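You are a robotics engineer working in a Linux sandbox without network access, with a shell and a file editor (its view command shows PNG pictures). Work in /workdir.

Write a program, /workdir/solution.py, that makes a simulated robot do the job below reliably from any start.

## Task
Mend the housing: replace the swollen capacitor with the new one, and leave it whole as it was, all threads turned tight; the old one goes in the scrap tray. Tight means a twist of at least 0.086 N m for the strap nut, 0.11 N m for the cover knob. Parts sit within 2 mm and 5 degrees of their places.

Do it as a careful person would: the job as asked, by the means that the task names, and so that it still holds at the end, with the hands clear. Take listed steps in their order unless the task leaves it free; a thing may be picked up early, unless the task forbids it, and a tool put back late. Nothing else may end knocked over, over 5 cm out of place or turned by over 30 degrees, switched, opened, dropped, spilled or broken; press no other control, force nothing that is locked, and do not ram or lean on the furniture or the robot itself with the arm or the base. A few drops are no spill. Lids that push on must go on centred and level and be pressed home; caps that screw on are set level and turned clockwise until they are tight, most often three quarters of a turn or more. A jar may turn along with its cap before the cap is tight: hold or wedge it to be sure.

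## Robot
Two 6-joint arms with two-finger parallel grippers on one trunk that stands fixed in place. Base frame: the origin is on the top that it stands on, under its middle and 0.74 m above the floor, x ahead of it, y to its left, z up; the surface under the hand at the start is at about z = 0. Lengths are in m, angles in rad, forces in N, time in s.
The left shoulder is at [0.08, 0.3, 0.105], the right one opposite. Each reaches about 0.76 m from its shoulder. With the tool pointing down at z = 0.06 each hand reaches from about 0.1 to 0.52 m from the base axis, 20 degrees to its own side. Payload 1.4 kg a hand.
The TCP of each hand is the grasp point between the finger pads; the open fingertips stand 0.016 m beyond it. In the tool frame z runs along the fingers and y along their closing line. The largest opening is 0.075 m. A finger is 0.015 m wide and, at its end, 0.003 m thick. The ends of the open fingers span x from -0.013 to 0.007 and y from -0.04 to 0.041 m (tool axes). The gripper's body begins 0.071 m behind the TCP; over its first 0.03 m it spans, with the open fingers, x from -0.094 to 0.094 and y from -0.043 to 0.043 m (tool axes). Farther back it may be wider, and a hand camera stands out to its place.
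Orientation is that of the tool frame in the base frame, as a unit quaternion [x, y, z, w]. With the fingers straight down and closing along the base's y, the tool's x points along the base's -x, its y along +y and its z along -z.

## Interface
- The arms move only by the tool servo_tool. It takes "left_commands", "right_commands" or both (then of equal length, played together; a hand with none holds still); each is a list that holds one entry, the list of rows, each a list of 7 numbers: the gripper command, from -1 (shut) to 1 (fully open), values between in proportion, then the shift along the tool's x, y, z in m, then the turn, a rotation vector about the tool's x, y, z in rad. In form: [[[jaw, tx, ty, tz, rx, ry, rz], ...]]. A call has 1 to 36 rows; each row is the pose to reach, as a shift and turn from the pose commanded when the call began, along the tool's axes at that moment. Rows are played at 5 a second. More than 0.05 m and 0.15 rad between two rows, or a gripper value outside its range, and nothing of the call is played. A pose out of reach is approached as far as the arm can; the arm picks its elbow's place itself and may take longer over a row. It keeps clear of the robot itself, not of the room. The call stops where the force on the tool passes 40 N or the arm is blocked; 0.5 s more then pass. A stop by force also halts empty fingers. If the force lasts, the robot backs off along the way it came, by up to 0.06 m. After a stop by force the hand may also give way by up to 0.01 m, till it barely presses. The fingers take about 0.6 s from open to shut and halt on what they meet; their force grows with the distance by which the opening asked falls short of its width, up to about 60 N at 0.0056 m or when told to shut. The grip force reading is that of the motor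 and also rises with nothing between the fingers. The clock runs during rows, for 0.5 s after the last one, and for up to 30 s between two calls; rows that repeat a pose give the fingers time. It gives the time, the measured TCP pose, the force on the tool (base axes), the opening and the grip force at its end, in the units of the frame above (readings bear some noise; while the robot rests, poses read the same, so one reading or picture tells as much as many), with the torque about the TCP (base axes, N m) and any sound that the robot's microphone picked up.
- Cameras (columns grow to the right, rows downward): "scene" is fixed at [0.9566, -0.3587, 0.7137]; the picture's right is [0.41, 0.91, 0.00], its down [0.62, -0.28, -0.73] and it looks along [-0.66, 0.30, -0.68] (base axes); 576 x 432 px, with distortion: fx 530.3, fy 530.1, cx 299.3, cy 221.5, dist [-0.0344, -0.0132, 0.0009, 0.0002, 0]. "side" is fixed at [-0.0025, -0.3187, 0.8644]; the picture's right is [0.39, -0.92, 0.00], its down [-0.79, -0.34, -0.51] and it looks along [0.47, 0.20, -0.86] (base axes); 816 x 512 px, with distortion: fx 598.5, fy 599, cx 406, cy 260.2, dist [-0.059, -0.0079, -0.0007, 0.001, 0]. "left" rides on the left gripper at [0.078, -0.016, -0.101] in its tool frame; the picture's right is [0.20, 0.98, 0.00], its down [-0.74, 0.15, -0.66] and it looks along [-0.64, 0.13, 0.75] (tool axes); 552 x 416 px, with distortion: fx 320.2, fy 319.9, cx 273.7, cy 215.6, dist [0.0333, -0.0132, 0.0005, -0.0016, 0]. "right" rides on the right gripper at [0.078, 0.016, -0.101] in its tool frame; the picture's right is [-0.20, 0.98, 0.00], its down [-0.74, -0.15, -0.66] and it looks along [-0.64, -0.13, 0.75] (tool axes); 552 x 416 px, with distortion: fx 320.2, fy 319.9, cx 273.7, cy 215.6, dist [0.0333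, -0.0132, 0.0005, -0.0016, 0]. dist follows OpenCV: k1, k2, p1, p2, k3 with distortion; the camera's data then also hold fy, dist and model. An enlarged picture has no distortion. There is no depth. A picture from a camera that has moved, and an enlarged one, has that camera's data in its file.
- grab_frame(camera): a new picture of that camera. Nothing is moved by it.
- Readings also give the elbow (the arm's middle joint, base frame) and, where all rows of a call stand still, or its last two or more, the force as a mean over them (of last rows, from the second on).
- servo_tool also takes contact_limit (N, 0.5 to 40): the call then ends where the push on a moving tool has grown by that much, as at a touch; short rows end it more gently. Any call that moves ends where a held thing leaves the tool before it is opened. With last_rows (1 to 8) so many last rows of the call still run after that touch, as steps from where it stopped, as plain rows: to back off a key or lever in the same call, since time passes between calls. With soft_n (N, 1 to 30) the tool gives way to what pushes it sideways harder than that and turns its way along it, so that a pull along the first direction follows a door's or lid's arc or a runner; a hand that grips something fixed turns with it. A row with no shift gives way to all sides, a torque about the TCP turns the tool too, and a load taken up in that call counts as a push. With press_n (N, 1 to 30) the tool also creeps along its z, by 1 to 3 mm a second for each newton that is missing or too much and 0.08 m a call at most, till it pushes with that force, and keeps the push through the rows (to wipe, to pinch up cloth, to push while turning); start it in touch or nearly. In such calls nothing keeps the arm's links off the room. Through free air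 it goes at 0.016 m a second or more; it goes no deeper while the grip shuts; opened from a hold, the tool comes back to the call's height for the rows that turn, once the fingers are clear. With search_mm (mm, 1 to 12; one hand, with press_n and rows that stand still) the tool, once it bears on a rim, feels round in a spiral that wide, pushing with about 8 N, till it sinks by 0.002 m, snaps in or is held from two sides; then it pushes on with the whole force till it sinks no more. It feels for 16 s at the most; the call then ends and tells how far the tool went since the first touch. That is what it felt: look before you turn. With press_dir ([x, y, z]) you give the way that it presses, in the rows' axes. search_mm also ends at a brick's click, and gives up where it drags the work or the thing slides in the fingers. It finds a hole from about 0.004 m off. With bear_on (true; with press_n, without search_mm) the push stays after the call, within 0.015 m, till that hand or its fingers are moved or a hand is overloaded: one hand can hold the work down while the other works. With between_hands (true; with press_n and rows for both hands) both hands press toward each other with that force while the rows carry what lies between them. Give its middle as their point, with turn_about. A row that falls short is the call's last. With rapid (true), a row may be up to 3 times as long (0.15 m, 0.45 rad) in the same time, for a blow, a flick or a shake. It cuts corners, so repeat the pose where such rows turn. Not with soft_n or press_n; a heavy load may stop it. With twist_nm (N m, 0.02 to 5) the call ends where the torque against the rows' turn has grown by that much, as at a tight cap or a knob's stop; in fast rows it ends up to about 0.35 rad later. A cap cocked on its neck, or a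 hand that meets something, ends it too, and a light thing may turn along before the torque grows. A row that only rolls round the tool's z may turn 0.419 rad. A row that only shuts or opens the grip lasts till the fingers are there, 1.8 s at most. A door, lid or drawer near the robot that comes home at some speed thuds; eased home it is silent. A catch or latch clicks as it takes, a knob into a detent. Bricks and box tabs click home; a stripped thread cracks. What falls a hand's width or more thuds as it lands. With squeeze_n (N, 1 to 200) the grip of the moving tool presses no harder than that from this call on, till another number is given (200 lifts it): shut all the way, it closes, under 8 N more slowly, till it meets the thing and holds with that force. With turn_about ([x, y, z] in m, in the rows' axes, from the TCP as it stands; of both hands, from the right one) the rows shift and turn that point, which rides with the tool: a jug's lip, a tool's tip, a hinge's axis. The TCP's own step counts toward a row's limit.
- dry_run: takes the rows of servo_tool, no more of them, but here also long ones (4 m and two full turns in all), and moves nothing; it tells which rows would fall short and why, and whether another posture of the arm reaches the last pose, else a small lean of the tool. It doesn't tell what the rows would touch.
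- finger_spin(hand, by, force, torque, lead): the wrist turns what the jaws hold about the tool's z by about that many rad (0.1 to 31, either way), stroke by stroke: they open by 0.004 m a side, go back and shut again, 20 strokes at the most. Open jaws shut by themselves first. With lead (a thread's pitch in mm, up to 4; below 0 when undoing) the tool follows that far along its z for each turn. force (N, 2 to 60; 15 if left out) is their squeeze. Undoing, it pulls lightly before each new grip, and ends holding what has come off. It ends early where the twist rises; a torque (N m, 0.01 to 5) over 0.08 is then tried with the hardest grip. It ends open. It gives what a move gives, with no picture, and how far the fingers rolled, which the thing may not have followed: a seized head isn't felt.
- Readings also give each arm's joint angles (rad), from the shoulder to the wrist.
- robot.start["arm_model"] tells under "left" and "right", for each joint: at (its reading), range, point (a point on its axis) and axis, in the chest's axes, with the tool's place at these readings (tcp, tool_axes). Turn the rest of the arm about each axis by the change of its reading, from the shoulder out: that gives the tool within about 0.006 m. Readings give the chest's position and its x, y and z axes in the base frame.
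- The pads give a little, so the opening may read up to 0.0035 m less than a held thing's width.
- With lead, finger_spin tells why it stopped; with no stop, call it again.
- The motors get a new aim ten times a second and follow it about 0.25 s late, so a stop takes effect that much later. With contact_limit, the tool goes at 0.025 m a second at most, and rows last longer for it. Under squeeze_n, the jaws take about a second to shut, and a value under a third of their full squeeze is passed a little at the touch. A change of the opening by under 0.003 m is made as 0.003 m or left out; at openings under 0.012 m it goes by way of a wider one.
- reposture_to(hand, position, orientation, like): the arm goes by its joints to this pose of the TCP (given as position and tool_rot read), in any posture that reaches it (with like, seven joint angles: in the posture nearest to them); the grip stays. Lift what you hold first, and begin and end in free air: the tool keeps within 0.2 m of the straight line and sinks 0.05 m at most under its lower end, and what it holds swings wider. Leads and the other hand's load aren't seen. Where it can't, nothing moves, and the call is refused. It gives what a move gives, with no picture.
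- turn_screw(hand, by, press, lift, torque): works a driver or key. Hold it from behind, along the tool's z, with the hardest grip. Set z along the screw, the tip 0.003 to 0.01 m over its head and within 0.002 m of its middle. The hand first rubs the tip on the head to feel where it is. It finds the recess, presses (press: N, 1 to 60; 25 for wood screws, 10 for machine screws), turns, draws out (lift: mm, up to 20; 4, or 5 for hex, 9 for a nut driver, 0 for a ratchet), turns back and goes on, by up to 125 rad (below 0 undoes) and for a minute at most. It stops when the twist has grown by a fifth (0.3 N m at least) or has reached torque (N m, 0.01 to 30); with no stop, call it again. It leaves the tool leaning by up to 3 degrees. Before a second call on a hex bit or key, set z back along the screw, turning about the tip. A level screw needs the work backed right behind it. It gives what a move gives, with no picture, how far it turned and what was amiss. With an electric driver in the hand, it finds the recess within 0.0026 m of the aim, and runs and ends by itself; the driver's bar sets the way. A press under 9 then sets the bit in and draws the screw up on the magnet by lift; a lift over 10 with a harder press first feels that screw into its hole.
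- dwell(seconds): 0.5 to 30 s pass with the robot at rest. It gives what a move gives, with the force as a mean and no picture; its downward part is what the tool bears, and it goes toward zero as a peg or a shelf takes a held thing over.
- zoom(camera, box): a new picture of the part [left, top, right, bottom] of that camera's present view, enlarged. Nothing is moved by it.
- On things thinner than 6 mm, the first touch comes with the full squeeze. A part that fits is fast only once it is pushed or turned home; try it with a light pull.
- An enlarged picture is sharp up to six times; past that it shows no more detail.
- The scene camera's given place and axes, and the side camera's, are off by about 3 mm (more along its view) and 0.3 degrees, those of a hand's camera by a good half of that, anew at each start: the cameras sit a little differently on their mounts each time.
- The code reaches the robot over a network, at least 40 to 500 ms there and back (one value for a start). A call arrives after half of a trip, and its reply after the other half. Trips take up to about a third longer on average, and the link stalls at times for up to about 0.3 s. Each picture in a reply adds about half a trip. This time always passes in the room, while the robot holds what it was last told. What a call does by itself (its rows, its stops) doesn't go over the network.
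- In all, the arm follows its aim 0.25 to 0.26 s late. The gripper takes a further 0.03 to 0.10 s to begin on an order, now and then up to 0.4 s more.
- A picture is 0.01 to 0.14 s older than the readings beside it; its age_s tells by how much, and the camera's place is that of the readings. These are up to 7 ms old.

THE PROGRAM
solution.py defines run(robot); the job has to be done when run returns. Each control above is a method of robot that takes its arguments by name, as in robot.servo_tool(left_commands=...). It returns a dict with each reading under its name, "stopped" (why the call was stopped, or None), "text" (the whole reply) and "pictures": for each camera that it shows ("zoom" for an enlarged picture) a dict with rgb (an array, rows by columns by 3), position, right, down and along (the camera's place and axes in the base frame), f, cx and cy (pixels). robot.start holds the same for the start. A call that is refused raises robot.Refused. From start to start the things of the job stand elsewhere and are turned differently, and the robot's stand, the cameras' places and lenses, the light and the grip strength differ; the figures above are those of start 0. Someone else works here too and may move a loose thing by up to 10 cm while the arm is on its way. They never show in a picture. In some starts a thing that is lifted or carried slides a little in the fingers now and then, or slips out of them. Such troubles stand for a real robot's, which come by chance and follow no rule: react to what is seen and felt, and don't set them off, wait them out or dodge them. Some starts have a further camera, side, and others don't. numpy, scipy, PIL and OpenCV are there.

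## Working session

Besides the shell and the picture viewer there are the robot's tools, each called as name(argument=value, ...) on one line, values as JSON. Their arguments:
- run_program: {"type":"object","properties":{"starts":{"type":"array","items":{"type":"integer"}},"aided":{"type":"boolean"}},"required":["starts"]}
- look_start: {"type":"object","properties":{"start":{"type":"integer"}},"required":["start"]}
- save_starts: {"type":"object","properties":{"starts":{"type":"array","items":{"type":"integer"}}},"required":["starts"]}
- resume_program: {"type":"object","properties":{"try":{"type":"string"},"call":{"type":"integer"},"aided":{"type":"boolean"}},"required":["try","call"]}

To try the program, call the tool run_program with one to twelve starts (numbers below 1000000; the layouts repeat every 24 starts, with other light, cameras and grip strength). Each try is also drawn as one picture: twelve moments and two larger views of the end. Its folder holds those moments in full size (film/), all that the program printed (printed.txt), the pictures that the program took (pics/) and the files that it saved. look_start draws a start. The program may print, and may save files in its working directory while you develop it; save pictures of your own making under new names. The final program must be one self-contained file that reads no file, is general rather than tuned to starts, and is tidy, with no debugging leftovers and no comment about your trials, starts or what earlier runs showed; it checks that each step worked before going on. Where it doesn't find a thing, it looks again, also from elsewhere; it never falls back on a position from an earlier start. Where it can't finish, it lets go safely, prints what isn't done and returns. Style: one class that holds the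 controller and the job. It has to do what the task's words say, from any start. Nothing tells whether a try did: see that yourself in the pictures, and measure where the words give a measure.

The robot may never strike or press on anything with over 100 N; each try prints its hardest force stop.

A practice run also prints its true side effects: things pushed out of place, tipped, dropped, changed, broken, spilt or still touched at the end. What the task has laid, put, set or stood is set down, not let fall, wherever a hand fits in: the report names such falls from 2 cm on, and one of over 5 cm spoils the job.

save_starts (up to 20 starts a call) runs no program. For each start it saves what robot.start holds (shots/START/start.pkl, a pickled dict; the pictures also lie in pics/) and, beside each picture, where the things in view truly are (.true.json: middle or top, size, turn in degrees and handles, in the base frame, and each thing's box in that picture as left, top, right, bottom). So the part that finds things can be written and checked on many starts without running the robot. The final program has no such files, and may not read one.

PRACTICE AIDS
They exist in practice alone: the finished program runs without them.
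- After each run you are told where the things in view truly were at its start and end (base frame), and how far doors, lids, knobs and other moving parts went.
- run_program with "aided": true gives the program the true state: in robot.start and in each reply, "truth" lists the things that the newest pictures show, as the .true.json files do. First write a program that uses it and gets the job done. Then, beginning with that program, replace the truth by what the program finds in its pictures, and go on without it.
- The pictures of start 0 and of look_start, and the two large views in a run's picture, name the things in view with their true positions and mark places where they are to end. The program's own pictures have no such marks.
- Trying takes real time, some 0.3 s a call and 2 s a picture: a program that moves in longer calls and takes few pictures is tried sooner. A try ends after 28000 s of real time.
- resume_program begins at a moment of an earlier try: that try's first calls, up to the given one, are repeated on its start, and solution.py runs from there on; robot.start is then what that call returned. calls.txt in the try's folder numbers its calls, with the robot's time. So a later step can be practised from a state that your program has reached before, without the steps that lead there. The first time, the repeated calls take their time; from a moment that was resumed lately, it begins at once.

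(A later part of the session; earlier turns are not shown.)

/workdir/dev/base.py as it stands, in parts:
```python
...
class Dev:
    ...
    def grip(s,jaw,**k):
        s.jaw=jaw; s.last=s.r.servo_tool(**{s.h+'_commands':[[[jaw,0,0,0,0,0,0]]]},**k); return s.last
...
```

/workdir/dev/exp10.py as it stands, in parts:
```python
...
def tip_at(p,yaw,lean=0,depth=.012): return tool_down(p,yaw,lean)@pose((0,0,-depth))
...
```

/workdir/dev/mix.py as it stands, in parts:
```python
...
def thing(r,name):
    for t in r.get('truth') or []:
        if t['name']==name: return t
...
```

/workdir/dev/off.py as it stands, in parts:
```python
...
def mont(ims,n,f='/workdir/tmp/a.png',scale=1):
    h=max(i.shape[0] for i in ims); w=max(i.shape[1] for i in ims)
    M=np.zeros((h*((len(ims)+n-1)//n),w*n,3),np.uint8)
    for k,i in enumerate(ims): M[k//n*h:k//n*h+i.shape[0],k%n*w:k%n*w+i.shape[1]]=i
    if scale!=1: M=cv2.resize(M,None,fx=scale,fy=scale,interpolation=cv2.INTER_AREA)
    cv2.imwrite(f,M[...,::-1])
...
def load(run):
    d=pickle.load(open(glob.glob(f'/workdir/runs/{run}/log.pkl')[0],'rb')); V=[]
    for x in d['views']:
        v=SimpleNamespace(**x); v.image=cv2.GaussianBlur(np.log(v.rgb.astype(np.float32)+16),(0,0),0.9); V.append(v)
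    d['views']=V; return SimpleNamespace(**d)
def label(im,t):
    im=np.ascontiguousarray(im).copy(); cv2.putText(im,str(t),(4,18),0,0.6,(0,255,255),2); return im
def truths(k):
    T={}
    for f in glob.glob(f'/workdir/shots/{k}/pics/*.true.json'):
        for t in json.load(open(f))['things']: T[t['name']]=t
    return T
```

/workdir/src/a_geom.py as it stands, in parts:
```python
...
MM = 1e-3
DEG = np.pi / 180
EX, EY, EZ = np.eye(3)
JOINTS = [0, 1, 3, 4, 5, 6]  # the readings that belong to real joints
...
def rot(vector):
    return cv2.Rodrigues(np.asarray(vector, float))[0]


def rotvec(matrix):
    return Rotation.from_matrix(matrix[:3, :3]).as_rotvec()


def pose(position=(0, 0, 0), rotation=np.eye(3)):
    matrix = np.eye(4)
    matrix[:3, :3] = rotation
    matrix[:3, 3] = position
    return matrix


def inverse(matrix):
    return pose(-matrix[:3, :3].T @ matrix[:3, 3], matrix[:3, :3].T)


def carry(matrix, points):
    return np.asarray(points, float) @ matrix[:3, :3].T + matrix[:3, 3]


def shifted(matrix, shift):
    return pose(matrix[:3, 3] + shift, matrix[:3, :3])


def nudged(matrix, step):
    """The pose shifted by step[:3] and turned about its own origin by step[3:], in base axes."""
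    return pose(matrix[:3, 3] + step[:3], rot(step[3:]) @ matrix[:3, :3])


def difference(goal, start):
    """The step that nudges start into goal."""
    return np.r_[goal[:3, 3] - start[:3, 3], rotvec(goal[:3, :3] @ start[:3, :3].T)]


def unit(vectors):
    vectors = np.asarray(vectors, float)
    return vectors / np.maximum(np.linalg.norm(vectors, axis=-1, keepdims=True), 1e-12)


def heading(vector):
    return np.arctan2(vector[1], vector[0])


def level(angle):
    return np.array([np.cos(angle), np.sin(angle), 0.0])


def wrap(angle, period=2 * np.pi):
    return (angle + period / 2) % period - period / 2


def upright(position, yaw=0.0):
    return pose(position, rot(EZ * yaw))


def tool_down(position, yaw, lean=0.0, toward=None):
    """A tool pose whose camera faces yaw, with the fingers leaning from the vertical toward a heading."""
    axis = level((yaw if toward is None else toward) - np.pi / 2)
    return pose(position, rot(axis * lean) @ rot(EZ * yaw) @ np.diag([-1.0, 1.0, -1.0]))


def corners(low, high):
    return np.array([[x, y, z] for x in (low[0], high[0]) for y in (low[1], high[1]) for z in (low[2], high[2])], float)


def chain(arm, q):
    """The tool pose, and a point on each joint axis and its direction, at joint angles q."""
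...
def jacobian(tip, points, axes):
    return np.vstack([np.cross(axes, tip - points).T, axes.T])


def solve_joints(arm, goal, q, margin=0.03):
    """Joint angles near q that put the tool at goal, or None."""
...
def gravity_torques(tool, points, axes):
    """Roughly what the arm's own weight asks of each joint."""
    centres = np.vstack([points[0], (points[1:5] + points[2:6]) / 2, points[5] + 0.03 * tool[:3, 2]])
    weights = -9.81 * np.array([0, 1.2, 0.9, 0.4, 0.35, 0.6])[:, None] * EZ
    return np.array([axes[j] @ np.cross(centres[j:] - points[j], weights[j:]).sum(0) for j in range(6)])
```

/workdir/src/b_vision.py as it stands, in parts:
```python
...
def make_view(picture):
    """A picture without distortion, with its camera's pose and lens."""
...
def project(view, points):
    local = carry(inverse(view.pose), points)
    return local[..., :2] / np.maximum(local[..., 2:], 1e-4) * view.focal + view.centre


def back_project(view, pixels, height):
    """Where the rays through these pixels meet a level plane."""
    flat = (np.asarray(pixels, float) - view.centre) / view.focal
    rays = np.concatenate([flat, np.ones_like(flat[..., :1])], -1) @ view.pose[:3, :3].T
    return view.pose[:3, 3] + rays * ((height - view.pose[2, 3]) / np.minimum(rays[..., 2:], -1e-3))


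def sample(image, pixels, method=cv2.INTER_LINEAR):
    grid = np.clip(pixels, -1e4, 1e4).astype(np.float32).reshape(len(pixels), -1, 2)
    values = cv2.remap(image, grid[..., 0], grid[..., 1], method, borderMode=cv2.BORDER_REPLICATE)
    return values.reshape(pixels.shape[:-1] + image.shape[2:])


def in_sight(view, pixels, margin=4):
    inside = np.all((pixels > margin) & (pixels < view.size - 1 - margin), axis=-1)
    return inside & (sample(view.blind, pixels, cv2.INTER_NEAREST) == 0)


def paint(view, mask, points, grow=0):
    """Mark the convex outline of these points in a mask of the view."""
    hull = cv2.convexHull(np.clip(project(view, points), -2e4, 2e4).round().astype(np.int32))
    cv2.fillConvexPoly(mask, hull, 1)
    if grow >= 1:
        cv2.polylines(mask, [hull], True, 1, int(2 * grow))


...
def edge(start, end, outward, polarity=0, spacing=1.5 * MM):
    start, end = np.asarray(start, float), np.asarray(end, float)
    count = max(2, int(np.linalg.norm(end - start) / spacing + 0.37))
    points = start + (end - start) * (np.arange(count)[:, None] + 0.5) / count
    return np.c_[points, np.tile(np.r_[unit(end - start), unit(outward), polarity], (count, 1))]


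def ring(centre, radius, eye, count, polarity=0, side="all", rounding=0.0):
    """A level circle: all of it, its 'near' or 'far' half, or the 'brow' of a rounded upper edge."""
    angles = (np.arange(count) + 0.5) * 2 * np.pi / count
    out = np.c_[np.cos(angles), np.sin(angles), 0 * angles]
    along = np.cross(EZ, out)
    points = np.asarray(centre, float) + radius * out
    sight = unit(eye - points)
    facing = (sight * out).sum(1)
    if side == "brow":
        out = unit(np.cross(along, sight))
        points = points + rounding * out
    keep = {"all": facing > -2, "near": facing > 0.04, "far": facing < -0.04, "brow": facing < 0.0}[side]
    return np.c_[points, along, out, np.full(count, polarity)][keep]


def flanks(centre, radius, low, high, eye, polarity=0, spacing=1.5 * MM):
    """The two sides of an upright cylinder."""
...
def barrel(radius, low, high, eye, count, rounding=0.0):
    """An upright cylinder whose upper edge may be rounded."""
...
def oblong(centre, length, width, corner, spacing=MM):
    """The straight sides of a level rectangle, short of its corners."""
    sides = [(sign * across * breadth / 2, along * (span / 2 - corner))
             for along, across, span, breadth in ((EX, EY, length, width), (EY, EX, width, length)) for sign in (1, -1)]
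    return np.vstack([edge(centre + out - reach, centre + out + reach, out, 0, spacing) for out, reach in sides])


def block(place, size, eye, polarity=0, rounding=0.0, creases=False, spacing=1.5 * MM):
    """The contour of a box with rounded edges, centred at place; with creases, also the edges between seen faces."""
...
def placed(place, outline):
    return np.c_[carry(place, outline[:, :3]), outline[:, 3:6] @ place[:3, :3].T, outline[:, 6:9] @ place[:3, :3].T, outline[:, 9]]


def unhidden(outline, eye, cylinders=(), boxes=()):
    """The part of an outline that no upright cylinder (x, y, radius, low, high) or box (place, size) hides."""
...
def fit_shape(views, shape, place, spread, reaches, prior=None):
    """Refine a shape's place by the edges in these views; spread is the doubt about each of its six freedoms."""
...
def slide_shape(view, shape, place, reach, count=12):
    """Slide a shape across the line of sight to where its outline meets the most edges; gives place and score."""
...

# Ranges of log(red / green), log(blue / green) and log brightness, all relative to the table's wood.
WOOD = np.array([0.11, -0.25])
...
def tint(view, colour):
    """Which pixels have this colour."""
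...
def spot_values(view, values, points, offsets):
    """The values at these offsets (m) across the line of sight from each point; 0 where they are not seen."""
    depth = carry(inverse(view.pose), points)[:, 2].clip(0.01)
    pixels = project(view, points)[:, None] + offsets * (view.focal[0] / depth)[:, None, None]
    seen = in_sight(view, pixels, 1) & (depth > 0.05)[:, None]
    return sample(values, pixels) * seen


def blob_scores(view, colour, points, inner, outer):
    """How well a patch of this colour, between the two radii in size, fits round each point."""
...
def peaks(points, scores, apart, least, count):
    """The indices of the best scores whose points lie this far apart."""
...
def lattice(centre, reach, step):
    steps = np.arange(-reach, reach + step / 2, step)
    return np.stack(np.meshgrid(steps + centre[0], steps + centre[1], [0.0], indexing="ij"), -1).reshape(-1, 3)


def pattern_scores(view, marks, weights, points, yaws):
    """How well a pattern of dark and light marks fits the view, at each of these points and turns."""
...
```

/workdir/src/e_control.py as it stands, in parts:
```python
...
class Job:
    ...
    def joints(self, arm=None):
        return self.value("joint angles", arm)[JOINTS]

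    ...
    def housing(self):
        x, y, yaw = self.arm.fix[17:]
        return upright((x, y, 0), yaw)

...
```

View /workdir/tmp/a.png

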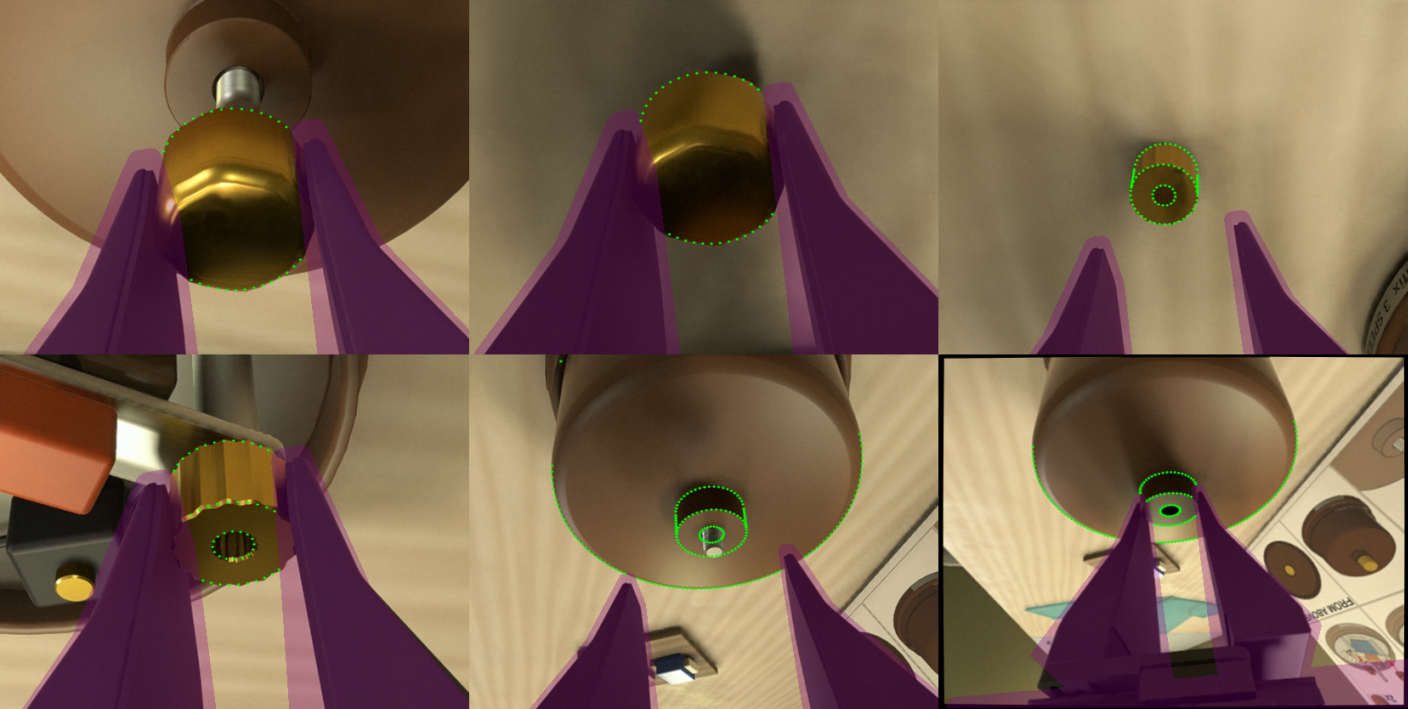

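```bash
cd /workdir && cp -r src tmp/src_ctx3 && rm src/c_parts.py src/d_world.py && cat > src/c_world.py <<'E'


# ------------------------------------------------------------------ solids and the robot's own shape

# A solid is a pose and a size: a radius for a ball, radius and height for a cylinder, or the three sides of a box.

def drum(x, y, radius, low, high):
    return pose(np.array([x, y, (low + high) / 2]) * MM), np.array([radius, high - low]) * MM


def brick(x, y, length, width, low, high, yaw=0.0):
    return upright(np.array([x, y, (low + high) / 2]) * MM, yaw), np.array([length, width, high - low]) * MM


def grown(box, margin):
    return box[0], box[1] + 2 * margin


def distances(points, solid):
    place, size = solid
    local = (points - place[:3, 3]) @ place[:3, :3]
    if len(size) == 1:
        return np.linalg.norm(local, axis=1) - size[0]
    if len(size) == 2:
        beyond = np.c_[np.hypot(local[:, 0], local[:, 1]) - size[0], np.abs(local[:, 2]) - size[1] / 2]
    else:
        beyond = np.abs(local) - size / 2
    return np.linalg.norm(beyond.clip(0), axis=1) + beyond.max(1).clip(max=0)


def skin(solid, spacing):
    """Points on the surface of a solid."""
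    place, size = solid
    half = size / 2 if len(size) == 3 else np.r_[size[0], size[0], size[-1] / len(size)]
    grid = np.stack(np.meshgrid(*(np.linspace(-1, 1, int(2 * side / spacing) + 2) for side in half)), -1).reshape(-1, 3)
    grid = grid[np.abs(grid).max(1) == 1]
    if len(size) < 3:
        curved = grid[:, :4 - len(size)]
        curved[:] = unit(curved) * np.abs(curved).max(1, keepdims=True)
    return carry(place, grid * half)


def clearance(points, solids, horizon=0.03):
    """The least distance from these points to the solids, as far as it is under the horizon."""
    low, high = points.min(0) - horizon, points.max(0) + horizon
    least = horizon
    for place, size in solids:
        half = np.abs(place[:3, :3]) @ (size / 2 if len(size) == 3 else np.r_[size[0], size[0], size[-1] / len(size)])
        if (place[:3, 3] + half > low).all() and (place[:3, 3] - half < high).all():
            near = points[(np.abs(points - place[:3, 3]) < half + least).all(1)]
            least = min(least, distances(near, (place, size)).min(initial=least))
    return least


TABLE = brick(0, 0, 4000, 4000, -100, 0)
MAST = [drum(0, 0, 47, 0, 90), (pose((-0.075, 0, 0.34), rot(-EY * 0.26)), np.array([0.032, 0.6]))]
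LINK = 0.05  # radius of the arm's links
FINGER = [(15.9, -6, 2.5), (-15.5, -32, 8), (-38, -55, 17), (-49, -96, 22), (-66, -96, 22)]  # z, back edge and thickness in mm


def finger_solids(gap):
    """Convex pieces that cover the fingers and the slide behind them, in the tool frame."""
    pieces = [corners((-0.096, -0.06, -0.09), (-0.003, 0.06, -0.066))]
    for side in (1, -1):
        slabs = [np.array([[x * MM, side * (gap / 2 + depth * MM), z * MM] for x in (7, back) for depth in (0, thick)])
                 for z, back, thick in FINGER]
        pieces += [np.vstack(pair) for pair in zip(slabs, slabs[1:])]
    return pieces


def hand_skin(mount):
    """Points on the hand in the tool frame, each with the way in which it moves as the fingers open."""
    depths, backs, thicknesses = np.array(FINGER[::-1]).T
    levels = np.r_[np.arange(15.9, -22, -3), np.arange(-26, -64, -6)]
    finger = np.vstack([skin(brick((7 + back) / 2, thick / 2, 7 - back, thick, z, z), (3.5 if z > -22 else 8) * MM)
                        for z, back, thick in zip(levels, np.interp(levels, depths, backs), np.interp(levels, depths, thicknesses))])
    finger = np.unique(finger, axis=0)
    stalk = np.linspace((0, 0, -0.1), mount[:3, 3] - 0.012 * mount[:3, 2], 8)
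    body = np.vstack([skin(brick(-44, 0, 104, 86, -90, -62), 14 * MM), skin(drum(-44, 0, 32, -150, -90), 20 * MM),
                      skin((mount @ pose((0, 0, -0.012)), np.full(3, 0.026)), 10 * MM), stalk + 0.008 * EZ])
    return np.vstack([np.c_[finger, np.ones(len(finger))], np.c_[finger * (1, -1, 1), -np.ones(len(finger))],
                      np.c_[body, np.zeros(len(body))]])


def link_points(points):
    """Points along the arm, from above the shoulder to the wrist."""
    return np.vstack([np.linspace(points[1], points[2], 7)[2:], np.linspace(points[2], points[3], 7)[1:], points[4:]])


def finger_outline(gap):
    def shape(eye):
        parts = []
        for side in (1, -1):
            def at(x, depth, z):
                return np.array([x * MM, side * (gap / 2 + depth * MM), z * MM])
            parts.append(edge(at(6, 3.3, 11), at(6, 7.7, -13), side * EY, 1))
            parts.append(edge(at(5, 0.3, 15.9), at(5, 1.7, 15.9), EZ, 1, 0.4 * MM))
            if side * eye[1] < gap / 2 - 6 * MM:
                parts.append(edge(at(-7.9, 0, 12), at(-27.1, 0.5, -10), -side * EY, 1))
                parts.append(edge(at(4, 0, 14.6), at(-2.5, 0, 14.6), -side * EY, 1))
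        return np.vstack(parts)
    return shape
E
cat > src/d_parts.py <<'E'


# ------------------------------------------------------------------ the things of the job

# Each thing's frame lies under its middle as it stands upright. The housing's x runs along the strap.
CENTRE = np.zeros(3)
STUDS = np.array([[-31.25, -31.25, 0], [31.25, -31.25, 0]]) * MM
SOCKET = STUDS.mean(0)
SWITCH = brick(-26.3, 28.2, 23.4, 19.4, 15, 32.2, 35.3 * DEG)
TERMINAL = brick(27.3, 28.3, 30.4, 14, 15, 27.4, -35.3 * DEG)
PLATE, STRAP_GRIP = brick(0, 0, 76, 14, 0, 2.3), brick(0, 0, 23.7, 11.8, 2.3, 13.6)
PLUG, CAN = brick(0, 0, 24, 10, 0, 7), brick(0, 0, 38, 20, 7, 37)
PLANK, RAILS = brick(0, 0, 120, 120, 0, 11), [brick(0, y, 38, 5, 11, 20) for y in (8, -8)]
SHEET = pose((0, -0.0965, 0.002), rot(EX * 60 * DEG))


def foot_outline(eye):
    return np.vstack([ring(EZ * 0.3 * MM, 70 * MM, eye, 150, 1, "near"),
                      ring(EZ * 10.6 * MM, 66.05 * MM, eye, 150, 1, "brow", 4.37 * MM)])


def dome_outline(eye):
    outline = np.vstack([ring(EZ * 53.13 * MM, 55.19 * MM, eye, 150, 1, "brow", 7 * MM),
                         ring(EZ * 10.9 * MM, 64.9 * MM, eye, 150, 1, "near"),
                         ring(EZ * 60 * MM, 14 * MM, eye, 40, 1, "near")])
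    return unhidden(outline, eye, [(0, 0, 0.0605, 0, 0.0555), (0, 0, 0.016, 0.066, 0.092)])


def cover_outline(eye):
    boss = np.vstack([barrel(14.05 * MM, 0.06, 71.75 * MM, eye, 48), ring(EZ * 71.75 * MM, 4.85 * MM, eye, 24, 1)])
    return np.vstack([dome_outline(eye), boss[boss[:, 2] > 0.0602]])


def closed_outline(eye):
    foot = unhidden(foot_outline(eye), eye, [(0, 0, 0.0605, 0, 0.0715), (0, 0, 0.0632, 0, 0.024)])
    return np.vstack([foot, placed(pose(0.016 * EZ), dome_outline(eye - 0.016 * EZ))])


def open_outline(inside):
    """The open housing with these parts in it."""
    post = [(0, 0, 0.0048, 0.015, 0.0975)]
    pillars = [(x, y, 0.0054, 0.015, 0.055) for x, y, _ in STUDS]
    nuts = [(x, y, 0.0098, 0.057, 0.075) for k, (x, y, _) in enumerate(STUDS) if f"nut {k + 1}" in inside]
    loose = [brick(0, -31.25, 43, 25, 16, 56)] if any("capacitor" in name for name in inside) else []
    if "strap" in inside:
        loose += [brick(0, -31.25, 77, 15, 54.5, 58.5), brick(0, -31.25, 25.5, 13.5, 57, 70)]

    def shape(eye):
        rim = np.vstack([unhidden(foot_outline(eye), eye, [(0, 0, 0.0665, 0.02, 0.025)]),
                         ring(EZ * 23.4 * MM, 66 * MM, eye, 150, 1, "brow", MM),
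                         ring(EZ * 23.35 * MM, 63 * MM, eye, 120, -1, "near"),
                         ring(EZ * 14.9 * MM, 62 * MM, eye, 120, -1, "far")])
        blocks = np.vstack([block(*SWITCH, eye, 1, MM), block(*TERMINAL, eye, 0, 0.7 * MM, True),
                            ring(SWITCH[0][:3, 3] + 12.6 * MM * EZ, 3.8 * MM, eye, 16, -1, "far"),
                            oblong(SOCKET + 23.8 * MM * EZ, 0.038, 0.022, MM), oblong(SOCKET + 23.8 * MM * EZ, 0.025, 0.011, MM)])
        stem = np.vstack([flanks(CENTRE, 3.9 * MM, 0.025, 0.082, eye, 0, 2 * MM), flanks(CENTRE, 4.1 * MM, 0.087, 0.094, eye, 0, MM),
                          ring(EZ * 0.097, 3.1 * MM, eye, 16)])
        legs = np.vstack([part for stud in STUDS for part in (flanks(stud, 4.8 * MM, 0.025, 0.054, eye, 0, 2 * MM),
                          flanks(stud, 2.5 * MM, 0.059, 0.065, eye, 0, MM), ring(stud + 67.9 * MM * EZ, 1.5 * MM, eye, 12))])
        parts = [unhidden(rim, eye, post + pillars + nuts, loose + [grown(SWITCH, MM), grown(TERMINAL, MM)]),
                 unhidden(blocks[blocks[:, 2] > 0.017], eye, post + pillars + nuts, loose),
                 unhidden(stem, eye, pillars + nuts, loose), unhidden(legs, eye, post + nuts, loose)]
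        if "strap" in inside:
            parts.append(unhidden(block(pose(SOCKET + 55.3 * MM * EZ) @ STRAP_GRIP[0], STRAP_GRIP[1], eye, 0, MM), eye, post + nuts))
        return np.vstack(parts)
    return shape


def knob_outline(eye):
    return barrel(12.2 * MM, 0, 17.7 * MM, eye, 48, 3.9 * MM)


def nut_outline(eye):
    return np.vstack([barrel(8.55 * MM, 0, 11.85 * MM, eye, 40), ring(EZ * (11.85 * MM if eye[2] > 6 * MM else 0), 2.9 * MM, eye, 16)])


def strap_outline(eye):
    holes = [ring((x, 0, 2.3 * MM), 3 * MM, eye, 20) for x in STUDS[:, 0]]
    plate = unhidden(np.vstack([oblong(2.3 * MM * EZ, 0.076, 0.014, 4 * MM, 2 * MM), *holes]), eye, boxes=[grown(STRAP_GRIP, 0.4 * MM)])
    return np.vstack([plate, block(*STRAP_GRIP, eye, 0, MM, spacing=MM)])


def capacitor_outline(eye):
    plug = block(*PLUG, eye, 0, MM, spacing=MM)
    return np.vstack([unhidden(block(*CAN, eye, 0, 1.3 * MM), eye, boxes=[brick(0, 0, 25, 11, -0.5, 6.5)]),
                      unhidden(plug[plug[:, 2] < 6 * MM], eye, boxes=[grown(CAN, 0.4 * MM)])])


def tray_outline(eye):
    return np.vstack([block(*brick(0, 0, 130, 110, 0, 30), eye, 1, MM, spacing=3 * MM), oblong(0.03 * EZ, 0.124, 0.104, 8 * MM, 8 * MM)])


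def board_outline(eye):
    return np.vstack([block(*PLANK, eye, 1, 0.7 * MM, spacing=3 * MM)] + [block(*rail, eye, 0, 0.5 * MM) for rail in RAILS])


def leaflet_marks():
    """Points on the leaflet's face, weighted by how dark its drawings make them."""
    x, y = np.meshgrid(np.linspace(-195, 195, 16), np.linspace(12, 285, 11))
    drawings = [(-152, 75, 37, 1), (50, 70, 44, 1), (151, 67, 45, 1), (-51, 38, 42, 0.5), (-152, 186, 40, 0.7),
                (-51, 186, 38, 0.5), (50, 186, 38, 0.4), (151, 186, 38, 0.35)]
    dark = sum(depth * np.clip((radius - np.hypot(x - a, y - b)) / 14 + 0.5, 0, 1) for a, b, radius, depth in drawings).ravel()
    weights = dark - dark.mean()
    return carry(SHEET, np.c_[x.ravel(), y.ravel(), 0 * dark] * MM), weights / weights.clip(0).sum()


def kind(outline, solids, colour=None, radii=(0, 0), period=0.0, **handling):
    """What a thing looks like: radii bound its patch of colour, period is the turn after which it looks the same (0: any)."""
    points = np.vstack([skin(solid, max(4 * MM, solid[1].max() / 7)) for solid in solids])
    return SimpleNamespace(outline=outline, solids=solids, colour=colour, radii=np.array(radii) * MM, period=period, skin=points,
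                           middle=(points.min(0) + points.max(0)) / 2, size=np.ptp(points, axis=0), **handling)


def part(outline, solids, colour, radii, period, hold, width, opening, squeeze, leans, entry, rest=0.0, pitch=0.0, twist=0.0):
    """A part of the housing, in mm: the height and width at which it is held, the height over its seat at which it
    first meets the housing, and that at which its thread begins."""
    return kind(outline, solids, colour, radii, period, hold=hold * MM, width=width * MM, opening=opening * MM, squeeze=squeeze,
                leans=leans, entry=entry * MM, rest=rest * MM, pitch=pitch * MM, twist=twist)


HOUSING = kind(closed_outline, [drum(0, 0, 70, 0, 15), drum(0, 0, 4.2, 15, 97), SWITCH, TERMINAL, brick(0, -31.25, 38, 22, 15, 24)]
               + [drum(x, y, *rest) for x, y, _ in STUDS / MM for rest in ((4.8, 15, 55.3), (2.5, 55.3, 68))]
               + [brick(*level(turn)[:2] * 65, 5, 34, 15, 24, turn) for turn in np.arange(12) * np.pi / 6], "brown", (42, 95))
TRAY = kind(tray_outline, [brick(0, 0, 130, 110, 0, 4)] + [brick(x, 0, 3.5, 110, 0, 30) for x in (63.5, -63.5)]
            + [brick(0, y, 130, 3.5, 0, 30) for y in (53.5, -53.5)], "red", (36, 100), np.pi)
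BOARD = kind(board_outline, [PLANK, *RAILS], "board", (36, 100), np.pi)
LEAFLET = kind(None, [(SHEET @ pose((0, 0.152, -0.005)), np.array([0.44, 0.325, 0.03])), brick(0, 45, 300, 120, 0, 150)])
COVER = part(cover_outline, [drum(0, 0, 62, 0, 60), drum(0, 0, 65, 8, 12), drum(0, 0, 14, 60, 72)], "brown", (36, 90), 0,
             68.4, 28, 50, 30, (0.3, 0.38, 0.46, 0.54), 81)
KNOB = part(knob_outline, [drum(0, 0, 12.5, 0, 18)], "brass", (7, 21), 0, 8.5, 24, 34, 20, (0.22, 0.3, 0.12, 0.4), 9, 7.5, 1.25, 0.18)
NUT = part(nut_outline, [drum(0, 0, 8.7, 0, 12)], "brass", (5, 15), 0, 9.4, 17, 24, 20, (0.22, 0.3, 0.12, 0.4), 10.3, 5.1, 0.8, 0.13)
STRAP = part(strap_outline, [PLATE, STRAP_GRIP], "red", (5, 19), np.pi, 8.7, 23.5, 32, 25, (0.1, 0.2, 0.3, 0.0, 0.4), 12.6)
CAPACITOR = part(capacitor_outline, [PLUG, CAN], "blue", (9, 30), np.pi, 30, 37.5, 43, 40, (0.1, 0.2, 0.3, 0.0, 0.4), 5.8)
SWOLLEN = SimpleNamespace(**{**vars(CAPACITOR), "colour": "soot"})

# The parts in the order in which they come off, with their seats in the housing.
PARTS = {"knob": (KNOB, 88 * MM * EZ), "cover": (COVER, 16 * MM * EZ), "nut 1": (NUT, STUDS[0] + 57.6 * MM * EZ),
         "nut 2": (NUT, STUDS[1] + 57.6 * MM * EZ), "strap": (STRAP, SOCKET + 55.3 * MM * EZ),
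         "old capacitor": (SWOLLEN, SOCKET + 18 * MM * EZ), "new capacitor": (CAPACITOR, SOCKET + 18 * MM * EZ)}
E
sed -i 's/^ATTEMPT.*//' dev/off.py
cat > src/f_find.py <<'E'

    # -------------------------------------------------------------- finding things

    def place(self, thing):
        frames = {"table": lambda: np.eye(4), "housing": self.housing, "hand": self.tool}
        return frames[thing.holder]() @ thing.local

    def solids(self, thing):
        place = self.place(thing)
        return [(place @ local, size) for local, size in thing.kind.solids]

    def arm_solids(self, arm):
        tool, points, _ = chain(arm, self.joints(arm))
        hand = [(tool @ place, size) for place, size in (brick(-10, 0, 200, 125, -150, -45), brick(-20, 0, 70, 100, -45, 20))]
        return hand + [(pose(point), np.array([LINK])) for point in link_points(points)]

    def fixtures(self):
        """The mast and the feet of the arms."""
        feet = [arm.points[0] / MM for arm in self.arms.values()]
        return MAST + [solid for x, y, _ in feet for solid in (brick(x, y, 80, 200, 0, 12), drum(x, y, 55, 0, 160))]

    def mask(self, view, solids):
        for solid in solids:
            points = skin(solid, solid[1].max() / 2)
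            if carry(inverse(view.pose), points)[:, 2].min() > 0.02:
                paint(view, view.blind, points)
        return view

    def room_views(self):
        """A new view from each fixed camera, with the robot masked."""
        robot = MAST + [solid for arm in self.arms.values() for solid in self.arm_solids(arm)[2:]]
        cameras = [camera for camera in ("scene", "side") if camera in self.robot.start["pictures"]]
        pictures = [self.robot.grab_frame(camera=camera)["pictures"][camera] for camera in cameras]
        return [self.mask(make_view(picture), [(place, 0.7 * size) for place, size in robot[2:]] + robot[:2]) for picture in pictures]

    def find_leaflet(self, views):
        marks, weights = leaflet_marks()
        points, yaws = lattice((0.15, 0), 0.65, 0.03), np.arange(0, 2 * np.pi, 9 * DEG)
        scores = sum(pattern_scores(view, marks, weights, points, yaws) for view in views)
        best = 0.25, None
        for index in peaks(points, scores.max(1), 0.05, 0.1, 8):
            point, yaw = points[index], yaws[scores[index].argmax()]
            for step in (0.008, 0.003):
                near, turns = lattice(point, 4 * step, step), yaw + np.arange(-4, 5) * 5 * step
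                fine = sum(pattern_scores(view, marks, weights, near, turns) for view in views)
                point, yaw = near[fine.max(1).argmax()], turns[fine.max(0).argmax()]
            best = max(best, (fine.max(), upright(point, yaw)), key=lambda entry: entry[0])
        self.debug = best[0]
        return best[1]

    def find_patches(self, views, kind, centre=(0.15, 0), reach=0.7, height=0.0):
        """Places where a patch of the thing's colour and size shows, the likeliest first, with their scores."""
        points = lattice(centre, reach, kind.radii[0] / 2)
        scores = sum(blob_scores(view, kind.colour, points + (height + kind.middle[2]) * EZ, *kind.radii) for view in views)
        return [(points[index] + height * EZ, scores[index]) for index in peaks(points, scores, kind.radii[1] / 2, 0.2, 4)]

    def find_flat(self, views, kind, *region):
        """The place of a large thing that stands flat on the table, or None."""
        best = 0.55, None
        for point, score in self.find_patches(views, kind, *region):
            fits = []
            for view in views:
                turns = np.arange(0, kind.period or 0.1, 12 * DEG)
                place = max((slide_shape(view, kind.outline, upright(point, yaw), 0.04, 10) for yaw in turns), key=lambda entry: entry[1])[0]
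                place = upright(back_project(view, project(view, place[:3, 3]), 0), heading(place[:3, 0]))
                fits.append(fit_shape([view], kind.outline, place, np.r_[0.02, 0.02, 1e-4, 1e-3, 1e-3, 0.2], np.array([8, 5, 3, 3]) * MM))
            fit = max(fits, key=lambda entry: entry.support * entry.count)
            best = max(best, (fit.support * (1 + score), upright(fit.place[:3, 3] * (1, 1, 0), heading(fit.place[:3, 0]))), key=lambda entry: entry[0])
        self.debug = best[0]
        return best[1]
E
cat > tmp/t1.py <<'E'
exec(open('dev/off.py').read()); exec(open('src/e_control.py').read()+open('src/f_find.py').read())
class R:
    def grab_frame(s,camera): return s.start
def job(k,side=True):
    r=R(); r.start=pickle.load(open(f'shots/{k}/start.pkl','rb'))
    if not side: r.start['pictures'].pop('side')
    return Job(r)
if __name__=='__main__':
  side=int(sys.argv[1])
  for k in range(int(sys.argv[2]),int(sys.argv[3])):
    t0=time.time(); j=job(k,side); T=truths(k); V=j.room_views(); out=f'{k:2d}'
    def err(P,n,per=360):
        if P is None: return ' NONE      '
        if n not in T: return '  ?        '
        e=np.linalg.norm(P[:2,3]-T[n]['centre'][:2])*1000
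        return ' %3.0f %3.0f%s'%(e,wrap(heading(P[:3,0])/DEG-T[n]['yaw'],per),'!!' if e>18 else '  ')
    L=j.find_leaflet(V); out+=' L%.2f'%j.debug+err(L,'switch housing leaflet')
    if L is not None:
        for v in V: j.mask(v,[(L@SHEET@pose((0,.152,0)),np.array([.42,.303,.002]))])
    H=j.find_flat(V,HOUSING); out+=' H%.2f'%j.debug+err(H,'brown switch housing',1e-9)
    P=j.find_flat(V,TRAY); out+=' T%.2f'%j.debug+err(P,'scrap tray',180)
    c=j.find_patches(V,CAPACITOR,height=-.002); out+=' C'+str([round(float(s),2) for p,s in c])+err(pose(c[0][0]) if c else None,'new capacitor',1e-9)
    if c: P=j.find_flat(V,BOARD,c[0][0],.16); out+=' B%.2f'%j.debug+err(P,'spares board',180)
    print(out,'%.0fs'%(time.time()-t0),flush=True)
E
(python3 tmp/t1.py 1 0 24 > tmp/o1.txt 2>&1 &  python3 tmp/t1.py 0 24 48 > tmp/o2.txt 2>&1; wait); cat tmp/o1.txt tmp/o2.txt
```

```text
 0 L1.27   9   3   H2.28  12   0   T2.42  16  -0   C[1.79, 1.24, 1.0, 0.96]   8  -0   B2.38   4  -1   5s
 1 L1.24  15  -1   H2.38   7  -0   T2.08  13   2   C[1.63, 1.1, 0.96, 0.88]  12   0   B2.03   7  -0   5s
 2 L1.23   3   2   H2.35   5   0   T2.40   6   2   C[1.22, 1.08, 0.67, 0.55]  15  -0   B2.56   4   0   5s
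 3 L1.19   7  -0   H1.85   7  -0   T2.09  12   3   C[0.99, 0.68, 0.57, 0.57]  23  -0!! B2.17   9   1   5s
 4 L1.27  12  -1   H2.03   9  -0   T2.07   2   2   C[1.36, 1.02, 0.81, 0.64]  18  -0!! B2.16   9   0   5s
 5 L1.06   7  -0   H2.42  10   0   T1.71   9   1   C[1.96, 1.42, 1.41, 0.96]   6  -0   B2.28   9  -1   4s
 6 L1.21   3   1   H1.90   6  -0   T2.81   6  -1   C[1.35, 0.88, 0.53, 0.47]  10   0   B2.47   6  -1   5s
 7 L0.72   9   2   H2.54   6   0   T2.26   7   0   C[1.83, 1.42, 1.27, 1.23]  11  -0   B1.96   7   0   5s
 8 L0.95  ?         H2.44   3  -0   T2.63   4  -0   C[1.33, 0.99, 0.8, 0.74]   3   0   B2.22  ?         5s
 9 L1.18   2   1   H2.21   6   0   T1.39   6   3   C[2.0, 1.35, 1.35, 1.07]   8   0   B2.22   4  -1   5s
10 L1.22   2  -0   H2.07   2  -0   T1.40   5  -3   C[2.0, 1.61, 1.34, 1.15]   4   0   B2.48   3  -0   5s
11 L0.77   8   3   H2.21   4   0   T2.65  10  -2   C[1.58, 1.12, 0.91, 0.75]   5  -0   B2.02   3  -0   5s
12 L1.17   6  -1   H2.16   5   0   T2.05   5  -0   C[1.03, 0.85, 0.45, 0.4]   8   0   B1.71   7  -0   4s
13 L1.23   5   1   H2.00   4   0   T2.22   6  -0   C[1.79, 1.19, 0.9, 0.67]  16  -0   B2.21   2  -0   5s
14 L1.24   5   1   H2.35   9   0   T2.13   6   1   C[1.91, 1.51, 1.49, 0.7]  11  -0   B1.54  10  -3   5s
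15 L1.27   1   1   H2.81   3   0   T2.43   4   2   C[2.0, 1.35, 1.18, 1.02]   3  -0   B2.70   4   0   5s
16 L1.31   6   2   H2.27   1   0   T2.44   2  -2   C[1.49, 1.1, 0.89, 0.75]  11   0   B2.49   1   0   5s
17 L1.26   4   1   H2.14   6  -0   T1.96   7   2   C[1.9, 1.23, 1.01, 0.98]   5  -0   B2.34  10   1   5s
18 L1.21   7  -0   H1.89   8  -0   T2.04  10  -0   C[1.73, 1.18, 1.07, 0.84]   9  -0   B2.47   9  -0   4s
19 L1.18   2   0   H2.41   6   0   T1.55   7   0   C[0.97, 0.72, 0.66, 0.57]   9  -0   B1.59   7  -0   5s
20 L0.83  ?         H2.50   4   0   T1.75   2   3   C[1.85, 1.26, 1.13, 1.06]  22  -0!! B2.00  ?         4s
21 L1.23   3   1   H2.50   1  -0   T2.91   8  -0   C[1.97, 1.2, 1.06, 0.94]   3  -0   B2.64   0   0   4s
22 L1.12   5   0   H2.84   8   0   T2.69   9  -0   C[2.0, 1.45, 1.15, 1.08]   3   0   B2.66   1  -0   4s
23 L1.19   3   2   H2.34   6  -0   T1.73   2   1   C[1.68, 1.58, 0.83, 0.8]  15   0   B1.73   9   0   4s
24 L0.67  13   4   H1.45   8  -0   T1.15  12  87   C[0.54, 0.37, 0.26, 0.23]   8  -0   B1.58   7  -0   2s
25 L0.63   9  -0   H1.28   4   0   T1.57   3  -0   C[1.0, 0.76, 0.67, 0.49]   3   0   B1.76   4  -0   2s
26 L0.60  11   2   H1.45   2  -0   T1.39   4   2   C[1.0, 0.74, 0.64, 0.56]   6  -0   B1.56   7   1   3s
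27 L0.53   2  -0   H1.82   4   0   T1.20   3  -2   C[0.93, 0.65, 0.45, 0.43]  17  -0   B1.48   7   1   3s
28 L0.63   4  -1   H1.40   6  -0   T1.37  11   2   C[0.57, 0.31, 0.29]  19  -0!! B0.88 102  80!! 2s
29 L0.62   3  -0   H1.68   4  -0   T1.58   2   1   C[1.0, 0.7, 0.59, 0.51]   6  -0   B1.62   4  -1   3s
30 L0.66   3   3   H1.53   5  -0   T1.77   8   2   C[0.49]  14   0   B1.79   4   0   2s
31 L0.45 561 152!! H1.70  21   0!! T1.51  18   1   C[0.74, 0.48, 0.43, 0.41]  31  -0!! B1.23  25  -1!! 2s
32 L0.46  ?         H1.35  21   0!! T1.63  19  -1!! C[1.0, 0.7, 0.69, 0.66]  30   0!! B1.56  ?         2s
33 L0.54   4   1   H1.64   5  -0   T1.82   6   1   C[1.0, 0.7, 0.51, 0.5]  13   0   B1.77   5  -1   2s
34 L0.59  20   2!! H1.46  17  -0   T0.61  31   2!! C[1.0, 0.84, 0.78, 0.47]  18   0   B1.75  16   0   2s
35 L0.63  15   4   H1.74   8   0   T1.72  13  -2   C[] NONE       1s
36 L0.49 273 -95!! H1.62   6   0   T1.38   2  -2   C[1.0, 1.0, 0.49, 0.46]   8   0   B1.30   6   0   2s
37 L0.63  18  -1!! H1.18  10   0   T1.24   6  -0   C[0.93, 0.73, 0.51, 0.34]  22  -0!! B1.39   9  -2   3s
38 L0.64  10  -1   H1.44   1   0   T1.23   2  -0   C[1.0, 0.84, 0.72, 0.56]   4  -0   B1.21   5  -4   3s
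39 L0.64   7   2   H1.68   7  -0   T1.85   7   2   C[1.0, 0.71, 0.57, 0.56]   8  -0   B1.66   5  -1   3s
40 L0.67   7   3   H1.60   4  -0   T1.64   6  -2   C[1.0, 0.58, 0.44, 0.41]   3   0   B1.62   4   0   2s
41 L0.64  13  -1   H1.70   3   0   T1.06   6   5   C[1.0, 0.85, 0.83, 0.53]  10  -0   B1.40   9  -5   3s
42 L0.63  15  -1   H1.46   9  -0   T1.19   5   0   C[1.0, 0.72, 0.64, 0.59]  16  -0   B1.66   9  -0   2s
43 L0.45 120 -179!! H1.74   8   0   T1.39  12  -0   C[0.96, 0.94, 0.66, 0.6]  17  -0   B1.04  12   0   3s
44 L0.44  ?         H1.37   8   0   T1.25   3  -0   C[0.94, 0.64, 0.56, 0.54]  28  -0!! B1.51  ?         2s
45 L0.66   4   3   H1.73   1   0   T1.93   1  -1   C[1.0, 0.8, 0.59, 0.56]   2  -0   B1.58   2  -0   2s
46 L0.61   9   1   H1.10   4  -0   T0.55 NONE       C[0.98, 0.7, 0.69, 0.6]   6   0   B1.52   7  -1   2s
47 L0.46  65 -162!! H1.54  17   0   T1.32  12   0   C[] NONE       1s
```

```bash
cd /workdir && python3 - <<'E'
s=open('src/a_geom.py').read()
s=s.replace('''def corners(low, high):''','''def tip_at(point, yaw, lean=0.0):
    """The tool pose that has this point between the ends of the fingers."""
    return tool_down(point, yaw, lean) @ pose((0, 0, -0.012))


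def facing(tool):
    """The yaw of a tool pose."""
    return heading(tool[:3, 1]) - np.pi / 2


def raising(direction):
    """The least rotation that makes this direction point up."""
    axis = np.cross(direction, EZ)
    size = np.linalg.norm(axis)
    return rot((axis / size if size > 1e-6 else EX) * np.arctan2(size, direction[2]))


def about(point, angle):
    """A turn round the upright line through a point."""
    return upright(point, angle) @ pose(-np.asarray(point))


def corners(low, high):''')
open('src/a_geom.py','w').write(s)
s=open('src/b_vision.py').read()
s=s.replace("    facing = (sight * out).sum(1)","    toward = (sight * out).sum(1)").replace('{"all": facing > -2, "near": facing > 0.04, "far": facing < -0.04, "brow": facing < 0.0}','{"all": toward > -2, "near": toward > 0.04, "far": toward < -0.04, "brow": toward < 0.0}')
s=s.replace('''# Ranges of log(red''','''def recognise(view, shape, places, reach, spread, reaches):
    """The best fit of a shape that lies about as in one of these places."""
    slid = sorted((slide_shape(view, shape, place, reach, 8) + (place[2, 3],) for place in places), key=lambda entry: -entry[1])
    fits = []
    for place, _, height in slid[:6]:
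        place = pose(back_project(view, project(view, place[:3, 3]), height), place[:3, :3])
        fits.append(fit_shape([view], shape, place, spread, reaches))
    return max(fits, key=lambda fit: fit.count * (fit.support - 0.6) if fit.support > 0.6 else fit.support - 0.6)


# Ranges of log(red''')
open('src/b_vision.py','w').write(s)
E
cat > src/e_control.py <<'E'


# ------------------------------------------------------------------ the job

class Unfinished(Exception):
    """The job cannot go on."""


class Mishap(Exception):
    """A step went wrong and may be tried again."""


# What the readings miss, and where the housing stands: joint offsets, joint flex per N m, play of the base joint,
# shift and turn of the hand's camera, and the housing's x, y and yaw.
FIX_GUESS = np.r_[np.zeros(6), np.array([0.05, 0.12, 0.3, 1.1, -0.12]) * DEG, np.zeros(9)]
FIX_DOUBT = np.r_[np.array([1.5, 1.5, 1.5, 2, 2, 3, 0.03, 0.05, 0.1, 0.3, 0.05]) * DEG, [0.3 * MM] * 3, [0.15 * DEG] * 3, 4 * MM, 4 * MM, 3]
SLACK = np.array([3.5, 6.5, 9, 5.5, 2, 4]) * 1e-3  # how far each joint trails its command
ROLLS = np.array([0, 0.5, -0.5, 1, -1, 1.3, -1.3, 1.55, -1.55, 1.8, -1.8])  # yaws of the hand from the outward direction
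WIDE = 0.075


class Job:
    def __init__(self, robot):
        self.robot = robot
        self.reading = robot.start
        self.arms = {side: self.read_arm(side) for side in ("left", "right")}
        self.arm = self.arms["right"]
        self.things = {}
        self.held = None
        self.sightings = []
        self.reserved = {}
        self.cells = lattice((0.15, 0), 0.7, 0.005)
        self.bare = np.zeros(len(self.cells), bool)
        self.yaw_known = False

    # -------------------------------------------------------------- readings

    def read_arm(self, side):
        start = self.robot.start
        model = start["arm_model"][side]
        chest = pose(start["chest position"], np.array(start["chest axes"], float).T)
        limits = np.array(model["range"])[JOINTS]
        tool = pose(model["tcp"], Rotation.from_matrix(np.array(model["tool_axes"]).T).as_matrix())
        arm = SimpleNamespace(side=side, at=np.array(model["at"])[JOINTS], low=limits[:, 0], high=limits[:, 1],
                              points=carry(chest, np.array(model["point"])[JOINTS]), tool=chest @ tool,
                              axes=unit(np.array(model["axis"])[JOINTS]) @ chest[:3, :3].T, lens=make_view(start["pictures"][side]),
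                              jaw=1.0, sense=0.0, lead=np.zeros(6), guess=FIX_GUESS.copy(), fix=FIX_GUESS.copy())
        arm.mount = inverse(self.read_pose(arm)) @ arm.lens.pose
        arm.skin = hand_skin(arm.mount)
        return arm

    def value(self, name, arm=None):
        return np.asarray(self.reading[f"{(arm or self.arm).side}_{name}"], float)

    def joints(self, arm=None):
        return self.value("joint angles", arm)[JOINTS]

    def gap(self):
        return float(self.value("finger_gap"))

    def read_pose(self, arm=None):
        arm = arm or self.arm
        return pose(self.value("position", arm), chain(arm, self.joints(arm))[0][:3, :3])

    def fine_joints(self):
        """The joint readings, refined by the finer reading of the hand's position."""
        q = self.joints()
        tool, points, axes = chain(self.arm, q)
        return q + np.linalg.pinv(jacobian(tool[:3, 3], points, axes)[:3], 0.05) @ (self.value("position") - tool[:3, 3])

    def bending(self, q, sense):
        """How the first eleven corrections act on the joint angles."""
        torques = gravity_torques(*chain(self.arm, q))
        return np.c_[np.eye(6), np.diag(torques)[:, 1:5], np.eye(6)[0] * sense]

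    def true_chain(self, q, sense=0.0):
        return chain(self.arm, q + self.bending(q, sense) @ self.arm.fix[:11])

    def true_pose(self, q, read, sense):
        return self.true_chain(q, sense)[0] @ inverse(chain(self.arm, q)[0]) @ read

    def tool(self):
        """Where the hand truly is, as far as is known."""
        return self.true_pose(self.joints(), self.read_pose(), self.arm.sense)

    def camera_mount(self):
        return nudged(self.arm.mount, self.arm.fix[11:17])

    def housing(self):
        x, y, yaw = self.arm.fix[17:]
        return upright((x, y, 0), yaw)

    def outward(self, point):
        return heading(point - self.arm.points[0])

    def reach(self, points, arm=None):
        """How far points lie from the arm's base, seen from above."""
        return np.linalg.norm((points - (arm or self.arm).points[0])[..., :2], axis=-1)

    def joints_for(self, goal, near=None, margin=0.04):
        """The joint readings at which the hand truly is at goal, or None."""
        arm, q = self.arm, near
        if near is None:
            out, q = self.outward(goal[:3, 3]), arm.at.copy()
            q[0] += arm.axes[0, 2] * wrap(out - self.outward(arm.tool[:3, 3]))
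            q[5] += np.sign(arm.axes[5, 2]) * wrap(facing(goal) - out)
            if not arm.low[5] - 0.5 < q[5] < arm.high[5] + 0.5:
                return None
        for _ in range(2):
            error = self.bending(q, arm.sense) @ arm.fix[:11]
            q = solve_joints(SimpleNamespace(**{**vars(arm), "at": arm.at - error}), goal, q, margin)
            if q is None:
                break
        return q

    # -------------------------------------------------------------- learning the arm's errors

    def note(self, view, place, information, flat=False):
        """Take a sighting of the housing, or of something flat on the table, into the arm's corrections."""
        turn = np.kron(np.eye(2), view.pose[:3, :3])
        self.sightings.append(SimpleNamespace(q=view.q, sense=view.sense, read=view.read, flat=flat,
                                              seen=inverse(view.pose) @ place, information=turn.T @ information @ turn))
        self.calibrate(view.q)
        self.place_view(view)
        return view.pose @ self.sightings[-1].seen

    def calibrate(self, near):
        """Fit the corrections to all sightings, trusting most the recent ones from postures like this one."""
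        arm = self.arm
        for _ in range(3):
            normal = np.diag(1 / FIX_DOUBT ** 2)
            target = normal @ (arm.guess - arm.fix)
            for age, sighting in enumerate(self.sightings[::-1]):
                tool, points, axes = self.true_chain(sighting.q, sighting.sense)
                tool = tool @ inverse(chain(arm, sighting.q)[0]) @ sighting.read
                camera = tool @ self.camera_mount()
                place = camera @ sighting.seen
                by_joints = jacobian(place[:3, 3], points, axes)
                by_turn = jacobian(place[:3, 3], camera[:3, 3], tool[:3, :3].T)
                rates = np.c_[by_joints @ self.bending(sighting.q, sighting.sense), np.r_[tool[:3, :3], np.zeros((3, 3))], by_turn,
                              -np.eye(6)[:, [0, 1, 5]] * (not sighting.flat)]
                turn = np.kron(np.eye(2), camera[:3, :3])
                spread = np.linalg.inv(turn @ sighting.information @ turn.T + 1e-3 * np.eye(6))
                slack = (0.01 + min(0.09, 0.3 * np.abs(sighting.q - near).max() + 0.02 * age)) * DEG
                doubt = [1, 1, 0.4 * MM, 0.3 * DEG, 0.3 * DEG, 10] if sighting.flat else [0.1 * MM] * 3 + [0.1 * DEG] * 3
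                weight = np.linalg.inv(spread + by_joints @ by_joints.T * slack ** 2 + np.diag(doubt) ** 2)
                error = difference(flattened(place) if sighting.flat else self.housing(), place)
                sighting.misfit = error @ weight @ error
                weight /= 1 + sighting.misfit / 60
                normal += rates.T @ weight @ rates
                target += rates.T @ weight @ error
            arm.fix += np.linalg.solve(normal, target)

    def move_housing(self, place):
        """Take it that the housing now stands at this place, and keep what its sightings have taught."""
        place = flattened(place)
        change = inverse(self.housing()) @ place
        for sighting in self.sightings:
            if not sighting.flat:
                sighting.seen = sighting.seen @ change
        step = np.r_[place[:2, 3], heading(place[:3, 0])] - self.arm.fix[17:]
        self.arm.guess[17:] += step
        self.arm.fix[17:] += step

    # -------------------------------------------------------------- moving

    def command(self, rows, bound=False, **options):
        """Play rows, and keep track of how far each joint's command leads the joint; bound: something holds the hand."""
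        arm, before = self.arm, self.fine_joints()
        aim = chain(arm, before + arm.lead)[0] @ pose(rows[-1][1:4], rot(rows[-1][4:]))
        self.reading = self.robot.servo_tool(**{f"{arm.side}_commands": [rows]}, **options)
        after, stopped = self.fine_joints(), self.reading["stopped"]
        arm.sense = float(np.clip(arm.sense + (after[0] - before[0]) / 0.003, -1, 1))
        aimed = None if stopped else solve_joints(arm, aim, after, -0.1)
        arm.lead = np.zeros(6) if aimed is None else aimed - after
        if not bound:
            arm.lead = np.clip(arm.lead, -SLACK, SLACK)
        if self.held and self.gap() < 0.4 * self.held.width:
            raise Mishap(f"the {self.let_fall().name} slipped out of the fingers")
        if stopped and "twist_nm" not in options:
            raise Mishap(f"a move was cut short: {stopped}")
        return stopped

    def play(self, path, jaw=None, **options):
        """Move through these joint readings, taking up the joints' slack, after setting the jaw if that is given."""
        arm, rows, stopped = self.arm, [], None
        last, lead, poses = self.fine_joints(), np.clip(arm.lead, -SLACK, SLACK), []
        for q in path:
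            lead, last = np.clip(lead + 1.5 * (q - last), -SLACK, SLACK), q
            poses.append(chain(arm, np.clip(q + lead, arm.low, arm.high))[0])
        if jaw is not None:
            arm.jaw, rows = jaw, [[jaw, 0, 0, 0, 0, 0, 0]]
        while (poses or rows) and not stopped:
            origin, last, turn = inverse(chain(arm, self.fine_joints() + arm.lead)[0]), np.eye(4), np.zeros(3)
            while poses:
                step = difference(origin @ poses[0], last)
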